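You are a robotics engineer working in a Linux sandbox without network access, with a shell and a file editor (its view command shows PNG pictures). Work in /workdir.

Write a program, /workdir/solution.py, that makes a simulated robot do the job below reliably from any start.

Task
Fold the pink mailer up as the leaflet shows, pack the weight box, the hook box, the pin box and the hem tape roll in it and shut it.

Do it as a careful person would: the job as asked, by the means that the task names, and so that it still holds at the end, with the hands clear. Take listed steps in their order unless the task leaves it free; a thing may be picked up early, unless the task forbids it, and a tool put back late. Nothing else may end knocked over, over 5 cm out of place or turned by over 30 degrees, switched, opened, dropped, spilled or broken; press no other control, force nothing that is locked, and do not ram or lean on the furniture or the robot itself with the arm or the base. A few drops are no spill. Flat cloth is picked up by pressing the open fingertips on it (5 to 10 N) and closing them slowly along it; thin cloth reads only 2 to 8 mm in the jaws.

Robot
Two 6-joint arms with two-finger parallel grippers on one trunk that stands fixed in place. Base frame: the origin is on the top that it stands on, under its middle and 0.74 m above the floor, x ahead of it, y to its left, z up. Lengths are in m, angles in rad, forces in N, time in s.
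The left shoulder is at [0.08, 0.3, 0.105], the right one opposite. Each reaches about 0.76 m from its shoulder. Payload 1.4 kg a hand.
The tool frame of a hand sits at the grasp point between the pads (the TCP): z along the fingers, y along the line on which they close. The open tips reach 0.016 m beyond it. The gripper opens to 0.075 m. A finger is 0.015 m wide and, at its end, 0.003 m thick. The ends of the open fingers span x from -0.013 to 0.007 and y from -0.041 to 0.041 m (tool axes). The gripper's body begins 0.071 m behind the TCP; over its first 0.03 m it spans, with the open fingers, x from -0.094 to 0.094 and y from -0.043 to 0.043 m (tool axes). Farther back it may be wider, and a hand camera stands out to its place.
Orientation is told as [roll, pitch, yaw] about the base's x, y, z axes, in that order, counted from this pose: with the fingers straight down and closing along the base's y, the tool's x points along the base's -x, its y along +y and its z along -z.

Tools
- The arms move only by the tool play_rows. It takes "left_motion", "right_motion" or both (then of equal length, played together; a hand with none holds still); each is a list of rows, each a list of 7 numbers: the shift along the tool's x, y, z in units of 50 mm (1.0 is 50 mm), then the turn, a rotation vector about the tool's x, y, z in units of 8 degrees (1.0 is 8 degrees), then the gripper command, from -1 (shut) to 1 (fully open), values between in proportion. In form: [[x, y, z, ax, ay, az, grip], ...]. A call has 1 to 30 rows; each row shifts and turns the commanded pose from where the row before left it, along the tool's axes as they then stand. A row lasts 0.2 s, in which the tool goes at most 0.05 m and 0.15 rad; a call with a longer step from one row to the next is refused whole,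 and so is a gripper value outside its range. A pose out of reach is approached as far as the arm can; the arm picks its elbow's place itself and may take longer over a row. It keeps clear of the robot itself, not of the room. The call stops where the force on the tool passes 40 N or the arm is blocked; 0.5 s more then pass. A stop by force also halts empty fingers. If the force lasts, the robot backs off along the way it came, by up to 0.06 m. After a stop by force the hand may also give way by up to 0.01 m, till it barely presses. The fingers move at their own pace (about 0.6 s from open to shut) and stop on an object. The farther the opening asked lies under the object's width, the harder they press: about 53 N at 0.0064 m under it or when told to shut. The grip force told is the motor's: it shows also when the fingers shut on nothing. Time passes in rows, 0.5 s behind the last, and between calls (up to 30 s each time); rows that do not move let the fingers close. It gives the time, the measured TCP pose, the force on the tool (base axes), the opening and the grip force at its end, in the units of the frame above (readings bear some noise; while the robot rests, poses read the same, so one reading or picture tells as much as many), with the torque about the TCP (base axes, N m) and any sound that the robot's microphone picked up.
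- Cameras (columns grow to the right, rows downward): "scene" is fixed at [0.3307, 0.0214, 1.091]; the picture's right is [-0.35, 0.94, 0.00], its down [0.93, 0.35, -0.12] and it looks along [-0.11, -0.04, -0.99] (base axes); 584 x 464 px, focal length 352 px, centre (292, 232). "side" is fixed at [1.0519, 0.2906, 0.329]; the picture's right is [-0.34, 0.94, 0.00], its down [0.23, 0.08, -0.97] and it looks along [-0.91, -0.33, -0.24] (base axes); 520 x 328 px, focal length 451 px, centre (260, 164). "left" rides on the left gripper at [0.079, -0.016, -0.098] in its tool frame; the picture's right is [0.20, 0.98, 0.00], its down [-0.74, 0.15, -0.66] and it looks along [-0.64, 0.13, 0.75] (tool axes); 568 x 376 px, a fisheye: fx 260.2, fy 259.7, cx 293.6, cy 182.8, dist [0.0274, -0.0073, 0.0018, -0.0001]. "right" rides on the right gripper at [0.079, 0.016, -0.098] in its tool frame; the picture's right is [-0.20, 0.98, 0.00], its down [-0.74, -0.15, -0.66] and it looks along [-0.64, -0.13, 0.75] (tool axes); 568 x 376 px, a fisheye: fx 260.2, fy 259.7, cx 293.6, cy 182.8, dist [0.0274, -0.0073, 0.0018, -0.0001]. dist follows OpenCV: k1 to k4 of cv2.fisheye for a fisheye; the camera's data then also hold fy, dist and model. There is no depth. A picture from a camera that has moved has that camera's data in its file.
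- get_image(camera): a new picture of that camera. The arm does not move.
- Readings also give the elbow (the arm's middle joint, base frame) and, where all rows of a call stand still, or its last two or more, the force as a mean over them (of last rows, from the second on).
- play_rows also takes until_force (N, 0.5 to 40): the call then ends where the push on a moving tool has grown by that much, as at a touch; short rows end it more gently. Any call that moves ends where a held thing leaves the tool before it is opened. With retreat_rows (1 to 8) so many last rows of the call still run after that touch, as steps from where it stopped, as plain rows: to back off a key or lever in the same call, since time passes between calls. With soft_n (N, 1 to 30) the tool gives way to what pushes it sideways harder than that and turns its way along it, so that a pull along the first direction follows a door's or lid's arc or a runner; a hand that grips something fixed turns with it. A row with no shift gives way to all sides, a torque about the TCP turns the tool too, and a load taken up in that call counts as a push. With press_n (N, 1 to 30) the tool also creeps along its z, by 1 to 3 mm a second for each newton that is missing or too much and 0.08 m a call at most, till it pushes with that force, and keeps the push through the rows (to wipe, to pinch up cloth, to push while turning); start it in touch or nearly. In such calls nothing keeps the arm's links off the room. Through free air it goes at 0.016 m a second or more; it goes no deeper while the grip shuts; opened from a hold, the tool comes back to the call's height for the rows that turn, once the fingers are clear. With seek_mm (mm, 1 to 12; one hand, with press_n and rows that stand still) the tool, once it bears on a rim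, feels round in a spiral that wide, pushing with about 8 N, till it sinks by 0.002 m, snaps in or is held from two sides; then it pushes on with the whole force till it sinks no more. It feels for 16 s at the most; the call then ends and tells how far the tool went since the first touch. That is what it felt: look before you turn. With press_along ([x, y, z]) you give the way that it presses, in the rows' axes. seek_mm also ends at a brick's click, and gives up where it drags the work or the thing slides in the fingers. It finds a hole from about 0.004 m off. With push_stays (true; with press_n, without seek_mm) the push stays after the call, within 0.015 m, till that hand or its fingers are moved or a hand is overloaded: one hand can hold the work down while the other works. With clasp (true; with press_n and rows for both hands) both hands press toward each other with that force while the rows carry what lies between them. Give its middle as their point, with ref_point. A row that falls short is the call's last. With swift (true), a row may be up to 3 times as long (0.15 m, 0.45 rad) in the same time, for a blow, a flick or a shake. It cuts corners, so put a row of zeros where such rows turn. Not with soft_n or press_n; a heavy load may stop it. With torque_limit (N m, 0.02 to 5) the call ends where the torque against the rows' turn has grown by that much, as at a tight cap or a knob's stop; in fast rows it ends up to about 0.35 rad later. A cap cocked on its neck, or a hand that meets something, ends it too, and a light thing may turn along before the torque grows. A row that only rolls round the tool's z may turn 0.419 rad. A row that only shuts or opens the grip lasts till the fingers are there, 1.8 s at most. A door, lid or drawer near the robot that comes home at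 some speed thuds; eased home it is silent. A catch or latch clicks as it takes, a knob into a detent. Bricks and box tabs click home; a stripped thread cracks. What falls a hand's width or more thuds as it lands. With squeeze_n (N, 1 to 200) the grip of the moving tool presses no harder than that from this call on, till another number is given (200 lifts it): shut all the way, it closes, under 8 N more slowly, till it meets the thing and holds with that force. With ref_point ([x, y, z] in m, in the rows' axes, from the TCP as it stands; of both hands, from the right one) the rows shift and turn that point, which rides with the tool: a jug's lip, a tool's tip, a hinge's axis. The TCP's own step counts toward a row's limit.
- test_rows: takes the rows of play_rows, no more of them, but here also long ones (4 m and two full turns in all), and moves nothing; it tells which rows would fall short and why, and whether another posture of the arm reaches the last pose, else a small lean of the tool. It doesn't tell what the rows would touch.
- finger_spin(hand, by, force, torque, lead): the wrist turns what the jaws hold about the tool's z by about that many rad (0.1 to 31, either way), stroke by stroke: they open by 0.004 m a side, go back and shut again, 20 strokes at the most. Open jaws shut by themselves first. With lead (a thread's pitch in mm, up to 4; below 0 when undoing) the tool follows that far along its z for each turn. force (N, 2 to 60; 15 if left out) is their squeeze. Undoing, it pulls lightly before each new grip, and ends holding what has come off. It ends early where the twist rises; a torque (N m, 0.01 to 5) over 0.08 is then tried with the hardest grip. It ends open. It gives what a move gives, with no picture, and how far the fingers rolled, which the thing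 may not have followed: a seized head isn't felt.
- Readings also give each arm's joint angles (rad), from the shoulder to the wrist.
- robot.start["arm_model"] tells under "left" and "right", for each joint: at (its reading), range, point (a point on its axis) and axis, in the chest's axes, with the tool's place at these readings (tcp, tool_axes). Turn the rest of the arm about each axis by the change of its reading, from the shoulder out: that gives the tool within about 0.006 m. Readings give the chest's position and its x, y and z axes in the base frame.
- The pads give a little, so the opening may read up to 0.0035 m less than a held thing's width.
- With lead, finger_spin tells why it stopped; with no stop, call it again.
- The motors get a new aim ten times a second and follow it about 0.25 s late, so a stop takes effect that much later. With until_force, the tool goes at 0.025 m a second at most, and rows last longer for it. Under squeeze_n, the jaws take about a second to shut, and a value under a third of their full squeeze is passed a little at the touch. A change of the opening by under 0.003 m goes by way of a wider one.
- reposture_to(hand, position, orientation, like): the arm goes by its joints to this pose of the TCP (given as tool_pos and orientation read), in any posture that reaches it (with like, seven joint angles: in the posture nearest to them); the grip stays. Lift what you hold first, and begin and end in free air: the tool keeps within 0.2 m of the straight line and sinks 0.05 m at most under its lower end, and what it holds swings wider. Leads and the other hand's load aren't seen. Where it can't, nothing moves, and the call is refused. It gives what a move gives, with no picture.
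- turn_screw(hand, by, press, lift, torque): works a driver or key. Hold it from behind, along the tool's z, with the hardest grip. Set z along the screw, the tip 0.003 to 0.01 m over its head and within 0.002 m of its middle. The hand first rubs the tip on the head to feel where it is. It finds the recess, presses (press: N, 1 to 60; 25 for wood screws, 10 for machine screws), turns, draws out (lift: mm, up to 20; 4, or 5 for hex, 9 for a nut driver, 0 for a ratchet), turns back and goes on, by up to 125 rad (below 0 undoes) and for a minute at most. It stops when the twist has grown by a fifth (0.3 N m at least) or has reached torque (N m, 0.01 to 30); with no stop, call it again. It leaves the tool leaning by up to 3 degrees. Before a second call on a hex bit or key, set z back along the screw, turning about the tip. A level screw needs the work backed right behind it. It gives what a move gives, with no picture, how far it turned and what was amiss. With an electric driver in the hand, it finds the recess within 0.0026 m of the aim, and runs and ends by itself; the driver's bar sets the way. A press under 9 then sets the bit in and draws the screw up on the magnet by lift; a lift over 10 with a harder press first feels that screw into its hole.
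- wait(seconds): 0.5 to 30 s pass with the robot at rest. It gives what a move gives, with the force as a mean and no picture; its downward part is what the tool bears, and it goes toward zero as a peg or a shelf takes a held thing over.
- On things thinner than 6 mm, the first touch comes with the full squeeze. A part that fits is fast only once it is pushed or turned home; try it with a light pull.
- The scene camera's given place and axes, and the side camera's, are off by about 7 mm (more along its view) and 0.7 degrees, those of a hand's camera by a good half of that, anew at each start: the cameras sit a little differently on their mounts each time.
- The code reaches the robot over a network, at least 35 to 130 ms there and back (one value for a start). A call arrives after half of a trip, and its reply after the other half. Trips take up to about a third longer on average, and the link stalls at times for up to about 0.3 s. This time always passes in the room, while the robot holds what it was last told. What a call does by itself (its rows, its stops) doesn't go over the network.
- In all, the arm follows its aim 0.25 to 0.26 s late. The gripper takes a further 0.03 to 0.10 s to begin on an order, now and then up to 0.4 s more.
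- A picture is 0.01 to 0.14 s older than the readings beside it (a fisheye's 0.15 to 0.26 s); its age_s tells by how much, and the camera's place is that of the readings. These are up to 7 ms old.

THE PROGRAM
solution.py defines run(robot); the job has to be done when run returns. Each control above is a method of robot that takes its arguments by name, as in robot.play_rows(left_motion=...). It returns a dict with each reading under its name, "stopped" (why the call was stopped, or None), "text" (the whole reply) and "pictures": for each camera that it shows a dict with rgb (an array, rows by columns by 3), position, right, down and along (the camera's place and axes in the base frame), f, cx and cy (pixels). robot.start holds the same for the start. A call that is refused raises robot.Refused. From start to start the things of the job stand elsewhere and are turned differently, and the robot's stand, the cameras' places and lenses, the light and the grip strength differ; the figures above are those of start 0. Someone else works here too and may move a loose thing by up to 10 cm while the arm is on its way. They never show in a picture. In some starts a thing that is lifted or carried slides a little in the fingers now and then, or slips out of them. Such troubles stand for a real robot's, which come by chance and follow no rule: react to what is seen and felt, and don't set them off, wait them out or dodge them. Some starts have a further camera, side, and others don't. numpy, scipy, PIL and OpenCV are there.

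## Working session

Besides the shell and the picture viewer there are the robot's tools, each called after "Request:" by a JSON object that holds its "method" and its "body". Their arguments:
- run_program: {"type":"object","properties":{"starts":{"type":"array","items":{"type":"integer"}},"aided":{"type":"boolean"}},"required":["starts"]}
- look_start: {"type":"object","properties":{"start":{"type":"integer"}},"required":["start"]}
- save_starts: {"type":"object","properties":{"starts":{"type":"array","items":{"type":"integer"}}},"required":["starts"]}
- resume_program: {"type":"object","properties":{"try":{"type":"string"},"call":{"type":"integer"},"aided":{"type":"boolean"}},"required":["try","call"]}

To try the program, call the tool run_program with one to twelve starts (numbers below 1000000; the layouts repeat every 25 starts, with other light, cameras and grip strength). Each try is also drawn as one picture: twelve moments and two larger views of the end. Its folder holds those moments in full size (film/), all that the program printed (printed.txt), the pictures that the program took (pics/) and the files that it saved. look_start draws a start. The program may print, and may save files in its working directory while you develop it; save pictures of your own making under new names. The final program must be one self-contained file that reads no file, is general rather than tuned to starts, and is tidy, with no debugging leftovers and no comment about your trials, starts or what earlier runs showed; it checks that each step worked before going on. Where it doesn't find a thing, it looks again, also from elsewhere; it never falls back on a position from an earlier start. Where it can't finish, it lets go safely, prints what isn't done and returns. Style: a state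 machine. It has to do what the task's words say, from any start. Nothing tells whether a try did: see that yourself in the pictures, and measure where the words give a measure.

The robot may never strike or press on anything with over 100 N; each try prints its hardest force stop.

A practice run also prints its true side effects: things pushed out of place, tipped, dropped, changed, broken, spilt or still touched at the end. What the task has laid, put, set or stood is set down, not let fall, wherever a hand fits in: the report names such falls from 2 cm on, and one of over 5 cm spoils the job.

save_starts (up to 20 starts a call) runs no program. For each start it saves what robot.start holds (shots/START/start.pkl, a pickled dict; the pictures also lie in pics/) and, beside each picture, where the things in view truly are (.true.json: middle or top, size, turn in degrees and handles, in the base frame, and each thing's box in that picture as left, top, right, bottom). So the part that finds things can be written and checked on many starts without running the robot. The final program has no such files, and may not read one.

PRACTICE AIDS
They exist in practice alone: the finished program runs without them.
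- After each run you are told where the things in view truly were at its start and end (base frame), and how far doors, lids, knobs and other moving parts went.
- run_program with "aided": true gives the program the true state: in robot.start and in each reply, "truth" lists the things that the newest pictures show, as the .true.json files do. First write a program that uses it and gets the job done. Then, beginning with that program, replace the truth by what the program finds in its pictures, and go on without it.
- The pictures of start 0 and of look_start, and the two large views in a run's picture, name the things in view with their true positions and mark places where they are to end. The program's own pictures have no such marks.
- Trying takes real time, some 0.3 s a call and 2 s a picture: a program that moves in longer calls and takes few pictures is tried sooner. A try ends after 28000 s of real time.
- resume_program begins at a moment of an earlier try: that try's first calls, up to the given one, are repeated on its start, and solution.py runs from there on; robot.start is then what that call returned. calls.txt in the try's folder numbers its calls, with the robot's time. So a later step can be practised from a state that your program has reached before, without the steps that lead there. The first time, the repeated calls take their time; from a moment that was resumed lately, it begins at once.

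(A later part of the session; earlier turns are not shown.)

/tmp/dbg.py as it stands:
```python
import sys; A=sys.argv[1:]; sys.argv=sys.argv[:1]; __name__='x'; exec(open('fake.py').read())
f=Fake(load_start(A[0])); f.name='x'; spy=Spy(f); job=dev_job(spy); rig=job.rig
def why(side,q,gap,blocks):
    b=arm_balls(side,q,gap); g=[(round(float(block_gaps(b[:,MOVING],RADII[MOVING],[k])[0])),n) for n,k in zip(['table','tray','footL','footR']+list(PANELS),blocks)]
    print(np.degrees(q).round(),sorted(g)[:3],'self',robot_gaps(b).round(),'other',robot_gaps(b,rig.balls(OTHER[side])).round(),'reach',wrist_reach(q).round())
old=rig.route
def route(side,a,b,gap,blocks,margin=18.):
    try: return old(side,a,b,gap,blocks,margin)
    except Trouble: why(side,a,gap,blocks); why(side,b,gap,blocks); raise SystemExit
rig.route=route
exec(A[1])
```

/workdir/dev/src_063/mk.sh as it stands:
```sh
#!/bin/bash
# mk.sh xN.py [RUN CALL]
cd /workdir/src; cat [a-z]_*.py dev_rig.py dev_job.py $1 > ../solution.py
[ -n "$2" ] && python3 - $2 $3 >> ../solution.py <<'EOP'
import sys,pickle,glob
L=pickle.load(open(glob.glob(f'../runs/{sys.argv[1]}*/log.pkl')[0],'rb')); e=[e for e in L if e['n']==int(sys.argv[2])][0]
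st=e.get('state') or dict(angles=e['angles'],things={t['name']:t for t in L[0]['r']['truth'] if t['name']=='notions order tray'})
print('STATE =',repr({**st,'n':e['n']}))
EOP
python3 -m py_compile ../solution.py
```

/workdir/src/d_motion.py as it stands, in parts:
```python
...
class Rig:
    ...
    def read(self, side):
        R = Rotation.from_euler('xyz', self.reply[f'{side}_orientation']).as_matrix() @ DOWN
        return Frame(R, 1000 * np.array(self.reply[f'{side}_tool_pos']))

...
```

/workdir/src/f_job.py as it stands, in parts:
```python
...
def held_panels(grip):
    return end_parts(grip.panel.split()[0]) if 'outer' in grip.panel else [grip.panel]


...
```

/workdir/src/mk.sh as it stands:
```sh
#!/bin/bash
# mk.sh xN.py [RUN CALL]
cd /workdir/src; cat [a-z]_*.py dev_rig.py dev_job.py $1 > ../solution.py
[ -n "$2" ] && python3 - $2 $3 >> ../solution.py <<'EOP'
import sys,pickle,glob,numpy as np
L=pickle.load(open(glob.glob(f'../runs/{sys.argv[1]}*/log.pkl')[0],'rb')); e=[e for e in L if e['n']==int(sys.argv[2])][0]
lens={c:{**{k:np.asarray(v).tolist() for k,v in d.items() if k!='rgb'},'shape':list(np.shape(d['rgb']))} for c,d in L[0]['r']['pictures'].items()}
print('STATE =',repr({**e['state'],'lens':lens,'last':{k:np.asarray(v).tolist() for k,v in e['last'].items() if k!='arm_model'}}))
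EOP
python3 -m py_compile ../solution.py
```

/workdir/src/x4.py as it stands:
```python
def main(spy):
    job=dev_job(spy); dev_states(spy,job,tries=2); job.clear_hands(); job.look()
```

```bash
cd /workdir/src; python3 - <<'E'
s=open('f_job.py').read()
s=s.replace("if 'outer' in grip.panel else [grip.panel]","if 'outer' in grip.panel else [grip.panel] + ['lid'] * ('tuck' in grip.panel)")
open('f_job.py','w').write(s)
E
./mk.sh x4.py; export OMP_NUM_THREADS=1; python3 /tmp/dbg.py 4@15 "
sh=job.shape; w=sh.folded(dict.fromkeys(WINGS,88)); T=tuck_stages(w,'right'); S=shut_stages(w.folded(CREASED),'right')
for t,F in ((T,(245,60,270)),(T,(275,0,270)),(T,(245,120,270)),(S,(305,0,270)),(S,(245,120,270))):
    k=Stroke(t,Frame.flat(*F),job.room,None,True); print(F,k.note[:150],k.chain[0])
    for i in np.argsort([-s.rate(Frame.flat(*F),job.room)[1][k.chain[0]] for s in t])[:2]: print('  ',i,k.aims[i].pose.p.round(),round(t[i].cost[k.chain[0]]),end=' '); rig.balls=lambda s:np.zeros((1,len(RADII),3))+999; why('right',k.joints[i],k.aims[i].gap,job.room)
"
```

```text
(245, 60, 270) 0 0 0 5 37 9 0 4 1128 1068 60>93 c-100 | 61>82 c-67 | 66>71 c-45 | 76>63 c-33 | 88>60 c-30 | 90>60 c-30 19
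   8 [151.  21. 162.] 0 [ 99. -10. 166. -65.  39. -89.] [(56, 'footR'), (113, 'table'), (194, 'footL')] self [-8.] other [-8.] reach [201.]
   9 [152.  21. 217.] 0 [ 98. -25. 158. -42.  38. -89.] [(53, 'footR'), (110, 'table'), (224, 'footL')] self [-7.] other [-7.] reach [201.]
(275, 0, 270) 0 0 0 0 0 0 0 2 287 250 45>95 c-95 | 47>76 c-76 | 55>60 c-60 | 69>49 c-49 | 86>45 c-45 | 89>45 c-45 12
   8 [178. -12. 162.] 0 [ 99. -10. 166. -65.  54. -88.] [(56, 'footR'), (113, 'table'), (203, 'footL')] self [4.] other [4.] reach [204.]
   9 [179. -12. 217.] 0 [ 98. -25. 158. -42.  53. -88.] [(53, 'footR'), (110, 'table'), (228, 'footL')] self [5.] other [5.] reach [204.]
(245, 120, 270) 0 0 0 8 59 14 0 1 163 135 75>91 c-111 | 75>86 c-47 | 78>81 c-25 | 83>76 c-17 | 89>75 c-15 | 90>75 c-15 26
   8 [155.  54. 162.] 0 [ 87.  -9. 166. -67.  12. -89.] [(56, 'footR'), (113, 'table'), (166, 'footL')] self [7.] other [7.] reach [206.]
   9 [156.  54. 217.] 0 [ 87. -24. 158. -44.  12. -89.] [(53, 'footR'), (110, 'table'), (201, 'footL')] self [8.] other [8.] reach [206.]
(305, 0, 270) 4 2 2 2 2 2 2 2 2 2 2 2 2 36>89 c-90 | 37>78 c-83 | 40>66 c-77 | 42>62 c-74 | 46>55 c-70 | 50>50 c-66 | 39>68 c-78 | 36>81 c-85 | 36>85 c-87 | 36>89 c 0
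   0 [344. -10. 241.] 2 [ 39.  20.  57.  79. -27. -45.] [(54, 'footR'), (111, 'table'), (275, 'tray')] self [155.] other [155.] reach [364.]
   1 [344. -10. 217.] 2 [ 39.  17.  67.  72. -27. -45.] [(55, 'footR'), (112, 'table'), (258, 'tray')] self [177.] other [177.] reach [364.]
(245, 120, 270) 5 2 2 2 2 2 2 2 12 2 2 2 2 36>89 c-90 | 37>78 c-83 | 40>66 c-77 | 42>62 c-74 | 46>55 c-70 | 50>50 c-66 | 39>68 c-78 | 36>81 c-85 | 36>85 c-87 | 36>89  0
   8 [203. 110.  93.] 2 [ 82.  10. 116.  10.  24. -30.] [(56, 'footR'), (66, 'table'), (98, 'footL')] self [21.] other [21.] reach [351.]
   0 [284. 110. 241.] 2 [ 57.  33.  38.  78. -19. -27.] [(50, 'footR'), (107, 'table'), (241, 'footL')] self [129.] other [129.] reach [414.]
```

```bash
cd /workdir/src; wc -l *.py
```

```text
   102 a_geometry.py
    10 ang.py
   147 b_arm.py
   135 c_mailer.py
   251 d_motion.py
   315 d_sight.py
   140 d_things.py
    64 dev_job.py
    67 dev_rig.py
   126 e_plan.py
   276 f_job.py
    49 fake.py
   619 g_job.py
     9 lg.py
    18 lib.py
    13 t.py
     7 t1.py
    13 t10.py
    27 t2.py
     8 t3.py
    30 t4.py
    35 t5.py
    31 t6.py
    11 t7.py
    13 t8.py
    13 t9.py
    70 v0.py
     9 v1.py
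    29 v2.py
    36 v3.py
     4 v4.py
    27 v5.py
    22 x1.py
    17 x2.py
    20 x3.py
     2 x4.py
     5 x5.py
     4 x6.py
     4 x7.py
  2778 total
```

```bash
cd /workdir/src; cat a_geometry.py b_arm.py c_mailer.py
```

```text
"""Fold the pink mailer, pack the four sewing notions into it and shut it.

Lengths are in millimetres and converted only where the robot is called.
"""
import cv2
import numpy as np
from scipy.spatial.transform import Rotation

SIDES = ('left', 'right')
OTHER = {'left': 'right', 'right': 'left'}
EX, EY, EZ = np.eye(3)
DOWN = np.diag([-1.0, 1.0, -1.0])


class Trouble(Exception):
    """A step could not be carried out."""


class Slipped(Trouble):
    """What a hand held has left it."""


# ---------------------------------------------------------------- geometry

def vec(*values):
    return np.array(values, float)


def unit(v):
    v = np.asarray(v, float)
    return v / np.linalg.norm(v)


def sind(degrees):
    return np.sin(np.radians(degrees))


def cosd(degrees):
    return np.cos(np.radians(degrees))


def wrap(degrees):
    return (degrees + 180) % 360 - 180


def turn(rotation_vector):
    return cv2.Rodrigues(np.asarray(rotation_vector, float))[0]


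def turn_vector(matrix):
    return Rotation.from_matrix(matrix).as_rotvec()


def about(axis, degrees):
    return turn(np.asarray(axis, float) * np.radians(degrees))


def about_axis(index, radians):
    """Rotations about the x, y or z axis for an array of angles."""
    radians = np.asarray(radians, float)
    i, j = (index + 1) % 3, (index + 2) % 3
    out = np.zeros(radians.shape + (3, 3))
    out[..., index, index] = 1
    out[..., i, i] = out[..., j, j] = np.cos(radians)
    out[..., j, i] = np.sin(radians)
    out[..., i, j] = -np.sin(radians)
    return out


def lean(heading, tilt, camera):
    """Tool axes with the fingers tilted from straight down toward a heading.

    Before the tilt, the hand's camera stands out toward the heading `camera`.
    """
    return about([sind(heading), -cosd(heading), 0], tilt) @ about(EZ, camera + 180) @ DOWN


class Frame:
    """A rigid placement: axes R and origin p."""

    def __init__(self, R=np.eye(3), p=(0, 0, 0)):
        self.R, self.p = np.array(R, float), np.array(p, float)

    @staticmethod
    def flat(x, y, yaw):
        return Frame(about(EZ, yaw), (x, y, 0))

    @property
    def yaw(self):
        return np.degrees(np.arctan2(self.R[1, 0], self.R[0, 0]))

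    def __call__(self, points):
        return np.asarray(points, float) @ self.R.T + self.p

    def __matmul__(self, other):
        return Frame(self.R @ other.R, self(other.p))

    def inverse(self):
        return Frame(self.R.T, -self.R.T @ self.p)

    def local(self, points):
        return (np.asarray(points, float) - self.p) @ self.R


# ---------------------------------------------------------------- the arms
# Joints: heading, shoulder, elbow, wrist pitch, wrist yaw, roll.

BASE = {'left': vec(60, 300, 0), 'right': vec(60, -300, 0)}
MIRROR = {'left': -1, 'right': 1}
SHOULDER = vec(20, 0, 105)
UPPER_ARM = 264.0
FOREARM = vec(-60, 0, 245)
WRIST = 74.0
HAND = vec(44, 0, 166)
LOW = vec(-2.1, -1.53, 0.04, -1.535, -1.535, -2.059)
HIGH = vec(2.1, 2.05, 3.05, 1.535, 1.535, 2.059)
STIFFNESS = vec(80, 80, 80, 10, 10, 10) * 1000
DRAG = np.radians([0.22, 0.5, 0.5, 0.4, 0.38, 0.4])
FULL_GAP = 75.0
TIP = vec(-1, 0, 16)
POST_RADIUS = 32.0
FEET = [(Frame(p=base), vec(-42, -99, 0), vec(42, 99, 57)) for base in BASE.values()]


def link_frames(side, joints):
    """Axes and origins of turret, upper arm, forearm, wrist and tool."""
    q = np.atleast_2d(joints)
    turret = about_axis(2, q[:, 0])
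    upper, fore, wrist = (turret @ about_axis(1, q[:, 1:k].sum(1)) for k in (2, 3, 4))
    tool = wrist @ about_axis(0, q[:, 4]) @ about_axis(2, q[:, 5])
    shoulder = BASE[side] + turret @ SHOULDER
    elbow = shoulder + upper[:, :, 2] * UPPER_ARM
    pitch = elbow + fore @ FOREARM
    tcp = pitch + wrist[:, :, 2] * WRIST + tool @ HAND
    return [(turret, shoulder), (upper, shoulder), (fore, elbow), (wrist, pitch), (tool, tcp)]


def tool_frame(side, joints):
    R, p = link_frames(side, joints)[-1]
    return Frame(R[0], p[0])


def joint_axes(side, joints):
    """For each posture, the direction of each joint's axis and a point on it, and the fingertips' place."""
    _, (upper, shoulder), (_, elbow), (wrist, pitch), (tool, tcp) = link_frames(side, joints)
    centre, level = pitch + wrist[:, :, 2] * WRIST, upper[:, :, 1]
    return (np.stack([0 * level + EZ, level, level, level, wrist[:, :, 0], tool[:, :, 2]], 1),
            np.stack([0 * level + BASE[side], shoulder, elbow, pitch, centre, centre], 1), tcp + tool @ TIP)


def tip_motion(side, joints):
    """For each posture, how the fingertips move with each joint (6 by 3)."""
    axes, places, tips = joint_axes(side, joints)
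    return np.cross(axes, tips[:, None] - places)


def straining(side, joints, push):
    """The joints to ask for so that the soft arm, held at these, pushes with a force."""
    return joints + np.reshape(tip_motion(side, joints) @ push / STIFFNESS, np.shape(joints))


def wrist_reach(joints):
    """How far out from the arm's foot the wrist's centre is."""
    q = np.cumsum(np.atleast_2d(joints)[:, 1:4], 1)
    return (SHOULDER[0] + UPPER_ARM * np.sin(q[:, 0]) + FOREARM[2] * np.sin(q[:, 1]) + FOREARM[0] * np.cos(q[:, 1])
            + WRIST * np.sin(q[:, 2]))


def solve_joints(side, R, p):
    """Joints for tool poses, and how far (rad) each posture is inside the limits."""
    R, p = np.reshape(R, (-1, 3, 3)), np.reshape(p, (-1, 3))
    centre = p - R @ HAND - BASE[side]
    heading = np.arctan2(centre[:, 1], centre[:, 0])
    local = about_axis(2, -heading) @ R
    pitch = np.arctan2(local[:, 0, 2], local[:, 2, 2])
    pitch = (pitch + 1) % (2 * np.pi) - 1
    yaw = -np.arcsin(np.clip(local[:, 1, 2], -1, 1))
    rest = about_axis(0, -yaw) @ about_axis(1, -pitch) @ local
    roll = np.arctan2(rest[:, 1, 0], rest[:, 0, 0])
    out = np.hypot(centre[:, 0], centre[:, 1]) - WRIST * np.sin(pitch) - SHOULDER[0]
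    up = centre[:, 2] - WRIST * np.cos(pitch) - SHOULDER[2]
    fore = np.linalg.norm(FOREARM)
    cosine = (out ** 2 + up ** 2 - UPPER_ARM ** 2 - fore ** 2) / (2 * UPPER_ARM * fore)
    bend = np.arccos(np.clip(cosine, -1, 1))
    shoulder = np.arctan2(out, up) - np.arctan2(fore * np.sin(bend), UPPER_ARM + fore * np.cos(bend))
    elbow = bend + np.arctan2(-FOREARM[0], FOREARM[2])
    q = np.column_stack([heading, shoulder, elbow, pitch - shoulder - elbow, yaw, roll])
    room = np.minimum(q - LOW, HIGH - q).min(1)
    return q, np.min([room, 2 * (0.97 - cosine), (np.hypot(centre[:, 0], centre[:, 1]) - 70) / 200], 0)


def finger_balls():
    balls = []
    for z, thick, back in ((13, 4, -8), (7, 5, -12), (0, 6, -19), (-8, 7, -27), (-17, 10, -36),
                           (-28, 14, -47), (-41, 19, -60), (-56, 26, -82)):
        r = thick / 2
        count = int(np.ceil((7 - back - thick) / max(1.3 * thick, 9))) + 1
        balls += [(x, r, z, r) for x in np.linspace(back + r, 7 - r, count)]
    return np.array(balls + [(-86, 9, -65, 9), (-86, 20, -65, 9), (-1, 20, -65, 8)], float)


FINGER = finger_balls()
PALM = np.array([(x, y, -83, 14) for x in (-81, -56, -31, -7) for y in (-30, 0, 30)]
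                + [(-44, 0, -115, 31), (-44, 0, -148, 32), (-82, 0, -108, 17)], float)
CAMERA = np.array([(x, 0.12 * x + 5, -118, 8) for x in (-2, 14, 30, 46, 62)] + [(86, 17, -110, 19)], float)
LINKS = [np.array(balls, float) for balls in (
    [(-20, 0, -80, 40), (-15, 0, -40, 40), (0, 18, 0, 38), (0, -18, 0, 38)],
    [(0, 0, z, 36) for z in (45, 90, 135, 180, 222)] + [(0, 16, 264, 38), (0, -16, 264, 38)],
    [(-40, 0, 25, 40)] + [(-60, 0, z, 33) for z in (60, 105, 150, 195)] + [(-60, 12, 245, 35), (-60, -12, 245, 35)],
    [(-20, 0, 35, 34), (-45, 0, 74, 35), (-5, 0, 70, 33)])]
FINGER_COUNT = 2 * len(FINGER)
HAND_COUNT = FINGER_COUNT + len(PALM) + len(CAMERA)
RADII = np.concatenate([part[:, 3] for part in [FINGER, FINGER, PALM, CAMERA] + LINKS])
MARGINS = np.concatenate([0.17 * (TIP[2] - FINGER[:, 2])] * 2 + [np.full(len(RADII) - FINGER_COUNT, 15.0)])
MOVING = np.r_[0:HAND_COUNT, HAND_COUNT + len(LINKS[0]):len(RADII)]
BEHIND_HAND = MOVING[HAND_COUNT:]
OUTER = np.flatnonzero(np.r_[np.tile(np.isin(FINGER[:, 2], (13, -17, -41, -56)), 2), np.ones(len(RADII) - FINGER_COUNT)])


def hand_balls(side, gaps):
    """Centres, in the tool's frame, of the balls that stand for a hand, for each finger gap."""
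    finger = FINGER[:, :3] + np.reshape(gaps, (-1, 1, 1)) / 2 * EY
    fixed = np.vstack([PALM[:, :3], CAMERA[:, :3] * [1, MIRROR[side], 1]])
    return np.concatenate([finger, finger * [1, -1, 1], np.broadcast_to(fixed, (len(finger),) + fixed.shape)], 1)


def arm_balls(side, joints, gaps):
    """Centres of the balls that stand for an arm, for each posture."""
    frames = link_frames(side, joints)
    parts = [hand_balls(side, gaps)] + [link[:, :3] for link in LINKS]
    return np.concatenate([part @ R.transpose(0, 2, 1) + p[:, None]
                           for part, (R, p) in zip(parts, frames[-1:] + frames[:-1])], 1)


def ball_gaps(a, a_radii, b, b_radii):
    """The least gap between two sets of balls, for each posture."""
    square = (a ** 2).sum(-1)[..., :, None] + (b ** 2).sum(-1)[..., None, :] - 2 * a @ np.swapaxes(b, -1, -2)
    return (np.sqrt(np.maximum(square, 0)) - a_radii[:, None] - b_radii).min((-1, -2))


def robot_gaps(balls, other_balls=None):
    """The least gap to the camera post, the arm's own turret and the other arm's postures."""
    balls, radii = balls[:, OUTER], RADII[OUTER]
    post = (np.hypot(balls[..., 0], balls[..., 1]) - radii - POST_RADIUS).min(-1)
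    hand, turret = OUTER < HAND_COUNT, (OUTER >= HAND_COUNT) & (OUTER < HAND_COUNT + len(LINKS[0]) + len(LINKS[1]))
    gaps = np.minimum(post, ball_gaps(balls[:, hand], radii[hand], balls[:, turret], radii[turret]))
    for other in () if other_balls is None else other_balls:
        gaps = np.minimum(gaps, ball_gaps(balls, radii, other[OUTER], radii))
    return gaps


# ---------------------------------------------------------------- the mailer
# Its frame: the origin under the floor's middle, x along the front wall, y toward the lid.

CARD = 3.0
WALL_HEIGHT = 68.0
HALF_LENGTH, HALF_WIDTH = 98.0, 64.0
EAR_HINGE, WING_HINGE = 95.0, 87.0
TOP_HINGE, INNER_HINGE, FLAP_END = 163.5, 170.5, 233.0
LID_HINGE, TUCK_HINGE = 129.3, 254.0
END = {'left': -1, 'right': 1}


class Panel:
    """A piece of card: its outline on the flat blank and the crease that carries it."""

    def __init__(self, outline, parent=None, hinge=(0, 0), outward=(1, 0)):
        self.outline = np.column_stack([np.array(outline, float), np.full(len(outline), CARD / 2)])
        self.rim = np.vstack([np.linspace(a, b, int(np.linalg.norm(b - a) / 30) + 1, endpoint=False)
                              for a, b in zip(self.outline, np.roll(self.outline, -1, 0))])
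        self.parent = parent
        self.hinge = vec(*hinge, CARD / 2)
        self.outward = vec(*outward, 0)
        self.axis = np.cross(self.outward, EZ)
        self.low, self.high = self.outline.min(0) - EZ * CARD / 2, self.outline.max(0) + EZ * CARD / 2


def rectangle(x0, x1, y0, y1):
    return [(x0, y0), (x1, y0), (x1, y1), (x0, y1)]


def symmetric(half):
    return half + [(-x, y) for x, y in reversed(half)]


def cut_blank():
    panels = {
        'floor': Panel(rectangle(-HALF_LENGTH, HALF_LENGTH, -HALF_WIDTH, HALF_WIDTH)),
        'front wall': Panel(symmetric([(EAR_HINGE, -HALF_WIDTH), (EAR_HINGE, -128.5), (10.5, -128.5), (8.5, -122),
                                       (3.5, -118.5)]), 'floor', (0, -HALF_WIDTH), (0, -1)),
        'back wall': Panel(rectangle(-EAR_HINGE, EAR_HINGE, HALF_WIDTH, LID_HINGE),
                           'floor', (0, HALF_WIDTH), (0, 1)),
        'lid': Panel(rectangle(-WING_HINGE, WING_HINGE, LID_HINGE, TUCK_HINGE),
                     'back wall', (0, LID_HINGE), (0, 1)),
        'tuck flap': Panel(symmetric([(80, TUCK_HINGE), (80, 288), (77, 300), (69, 309), (57, 312)]),
                           'lid', (0, TUCK_HINGE), (0, 1)),
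    }
    ear = [(EAR_HINGE, 67.5), (152, 67.5), (152, 111), (128, 126), (EAR_HINGE, 127)]
    wing = [(WING_HINGE, 131), (97, 135), (107, 142), (118, 154), (137, 186), (137, 228), (WING_HINGE, 247)]
    for side, s in END.items():
        def add(name, outline, parent, hinge):
            panels[f'{side} {name}'] = Panel([(s * x, y) for x, y in outline], parent, (s * hinge, 0), (s, 0))
        add('front ear', [(x, -y) for x, y in ear], 'front wall', EAR_HINGE)
        add('back ear', ear, 'back wall', EAR_HINGE)
        add('outer wall', rectangle(HALF_LENGTH, TOP_HINGE, -66, 66), 'floor', HALF_LENGTH)
        add('wall top', rectangle(TOP_HINGE, INNER_HINGE, -62, 62), f'{side} outer wall', TOP_HINGE)
        add('inner wall', rectangle(INNER_HINGE, FLAP_END, -61.5, 61.5), f'{side} wall top', INNER_HINGE)
        add('lid wing', wing, 'lid', WING_HINGE)
    return panels


PANELS = cut_blank()
CREASES = list(PANELS)[1:]


def spring_back(peak):
    """The angle at which a crease comes to rest after a fold as far as `peak`."""
    return 0.55 * max(0.0, peak - 12)


def crease_torque(name, angle):
    """What it takes (N mm) to fold a crease this far for the first time."""
    panel = PANELS[name]
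    pinched = 50 * max(0, angle - 134) if name in ('front wall', 'back wall') else 0
    return 1.3 * np.ptp(panel.outline @ panel.axis) * np.radians(angle - spring_back(angle)) + pinched


class Mailer:
    """Where the mailer lies and how far (degrees) each crease is folded."""

    def __init__(self, frame, angles=None):
        self.frame = frame
        self.angles = {**dict.fromkeys(CREASES, 0.0), **(angles or {})}

    @staticmethod
    def of(values):
        return Mailer(Frame.flat(*values[:3]), dict(zip(CREASES, values[3:])))

    @property
    def values(self):
        return np.r_[self.frame.p[:2], self.frame.yaw, [self.angles[name] for name in CREASES]]

    def folded(self, angles):
        return Mailer(self.frame, {**self.angles, **angles})

    def panel_frames(self):
        """For each panel, the placement that takes its flat outline to where it is."""
        frames = {'floor': self.frame}
        for name in CREASES:
            panel = PANELS[name]
            R = about(panel.axis, self.angles[name])
            frames[name] = frames[panel.parent] @ Frame(R, panel.hinge - R @ panel.hinge)
        return frames

    def moved(self, frame):
        return Mailer(frame, self.angles)

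    def balance(self):
        """The card's centre of mass."""
        frames = self.panel_frames()
        return np.average([frames[name]((panel.low + panel.high) / 2) for name, panel in PANELS.items()], 0,
                          [np.prod(panel.high - panel.low) for panel in PANELS.values()])

    def rim_points(self):
        return np.vstack([frame(PANELS[name].rim) for name, frame in self.panel_frames().items()])

    def blocks(self, without=()):
        return [(frame, PANELS[name].low, PANELS[name].high)
                for name, frame in self.panel_frames().items() if name not in without]

    def halo(self, names, margin):
        frames = self.panel_frames()
        return [(frames[name], PANELS[name].low - margin, PANELS[name].high + margin) for name in names]


def block_gaps(balls, radii, blocks):
    """The least gap between balls and blocks (placement, low corner, high corner); below zero where they overlap."""
    points = np.ascontiguousarray(balls.reshape(-1, 3).T, np.float32)
    gaps = np.full(points.shape[1], np.inf, np.float32)
    for frame, low, high in blocks:
        middle, half = (high + low) / 2 + frame.p @ frame.R, (high - low) / 2
        beyond = np.abs(np.float32(frame.R.T) @ points - np.float32(middle)[:, None]) - np.float32(half)[:, None]
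        gaps = np.minimum(gaps, np.sqrt((np.maximum(beyond, 0) ** 2).sum(0)) + np.minimum(beyond.max(0), 0))
    return (gaps.reshape(balls.shape[:-1]) - radii).min(-1)
```

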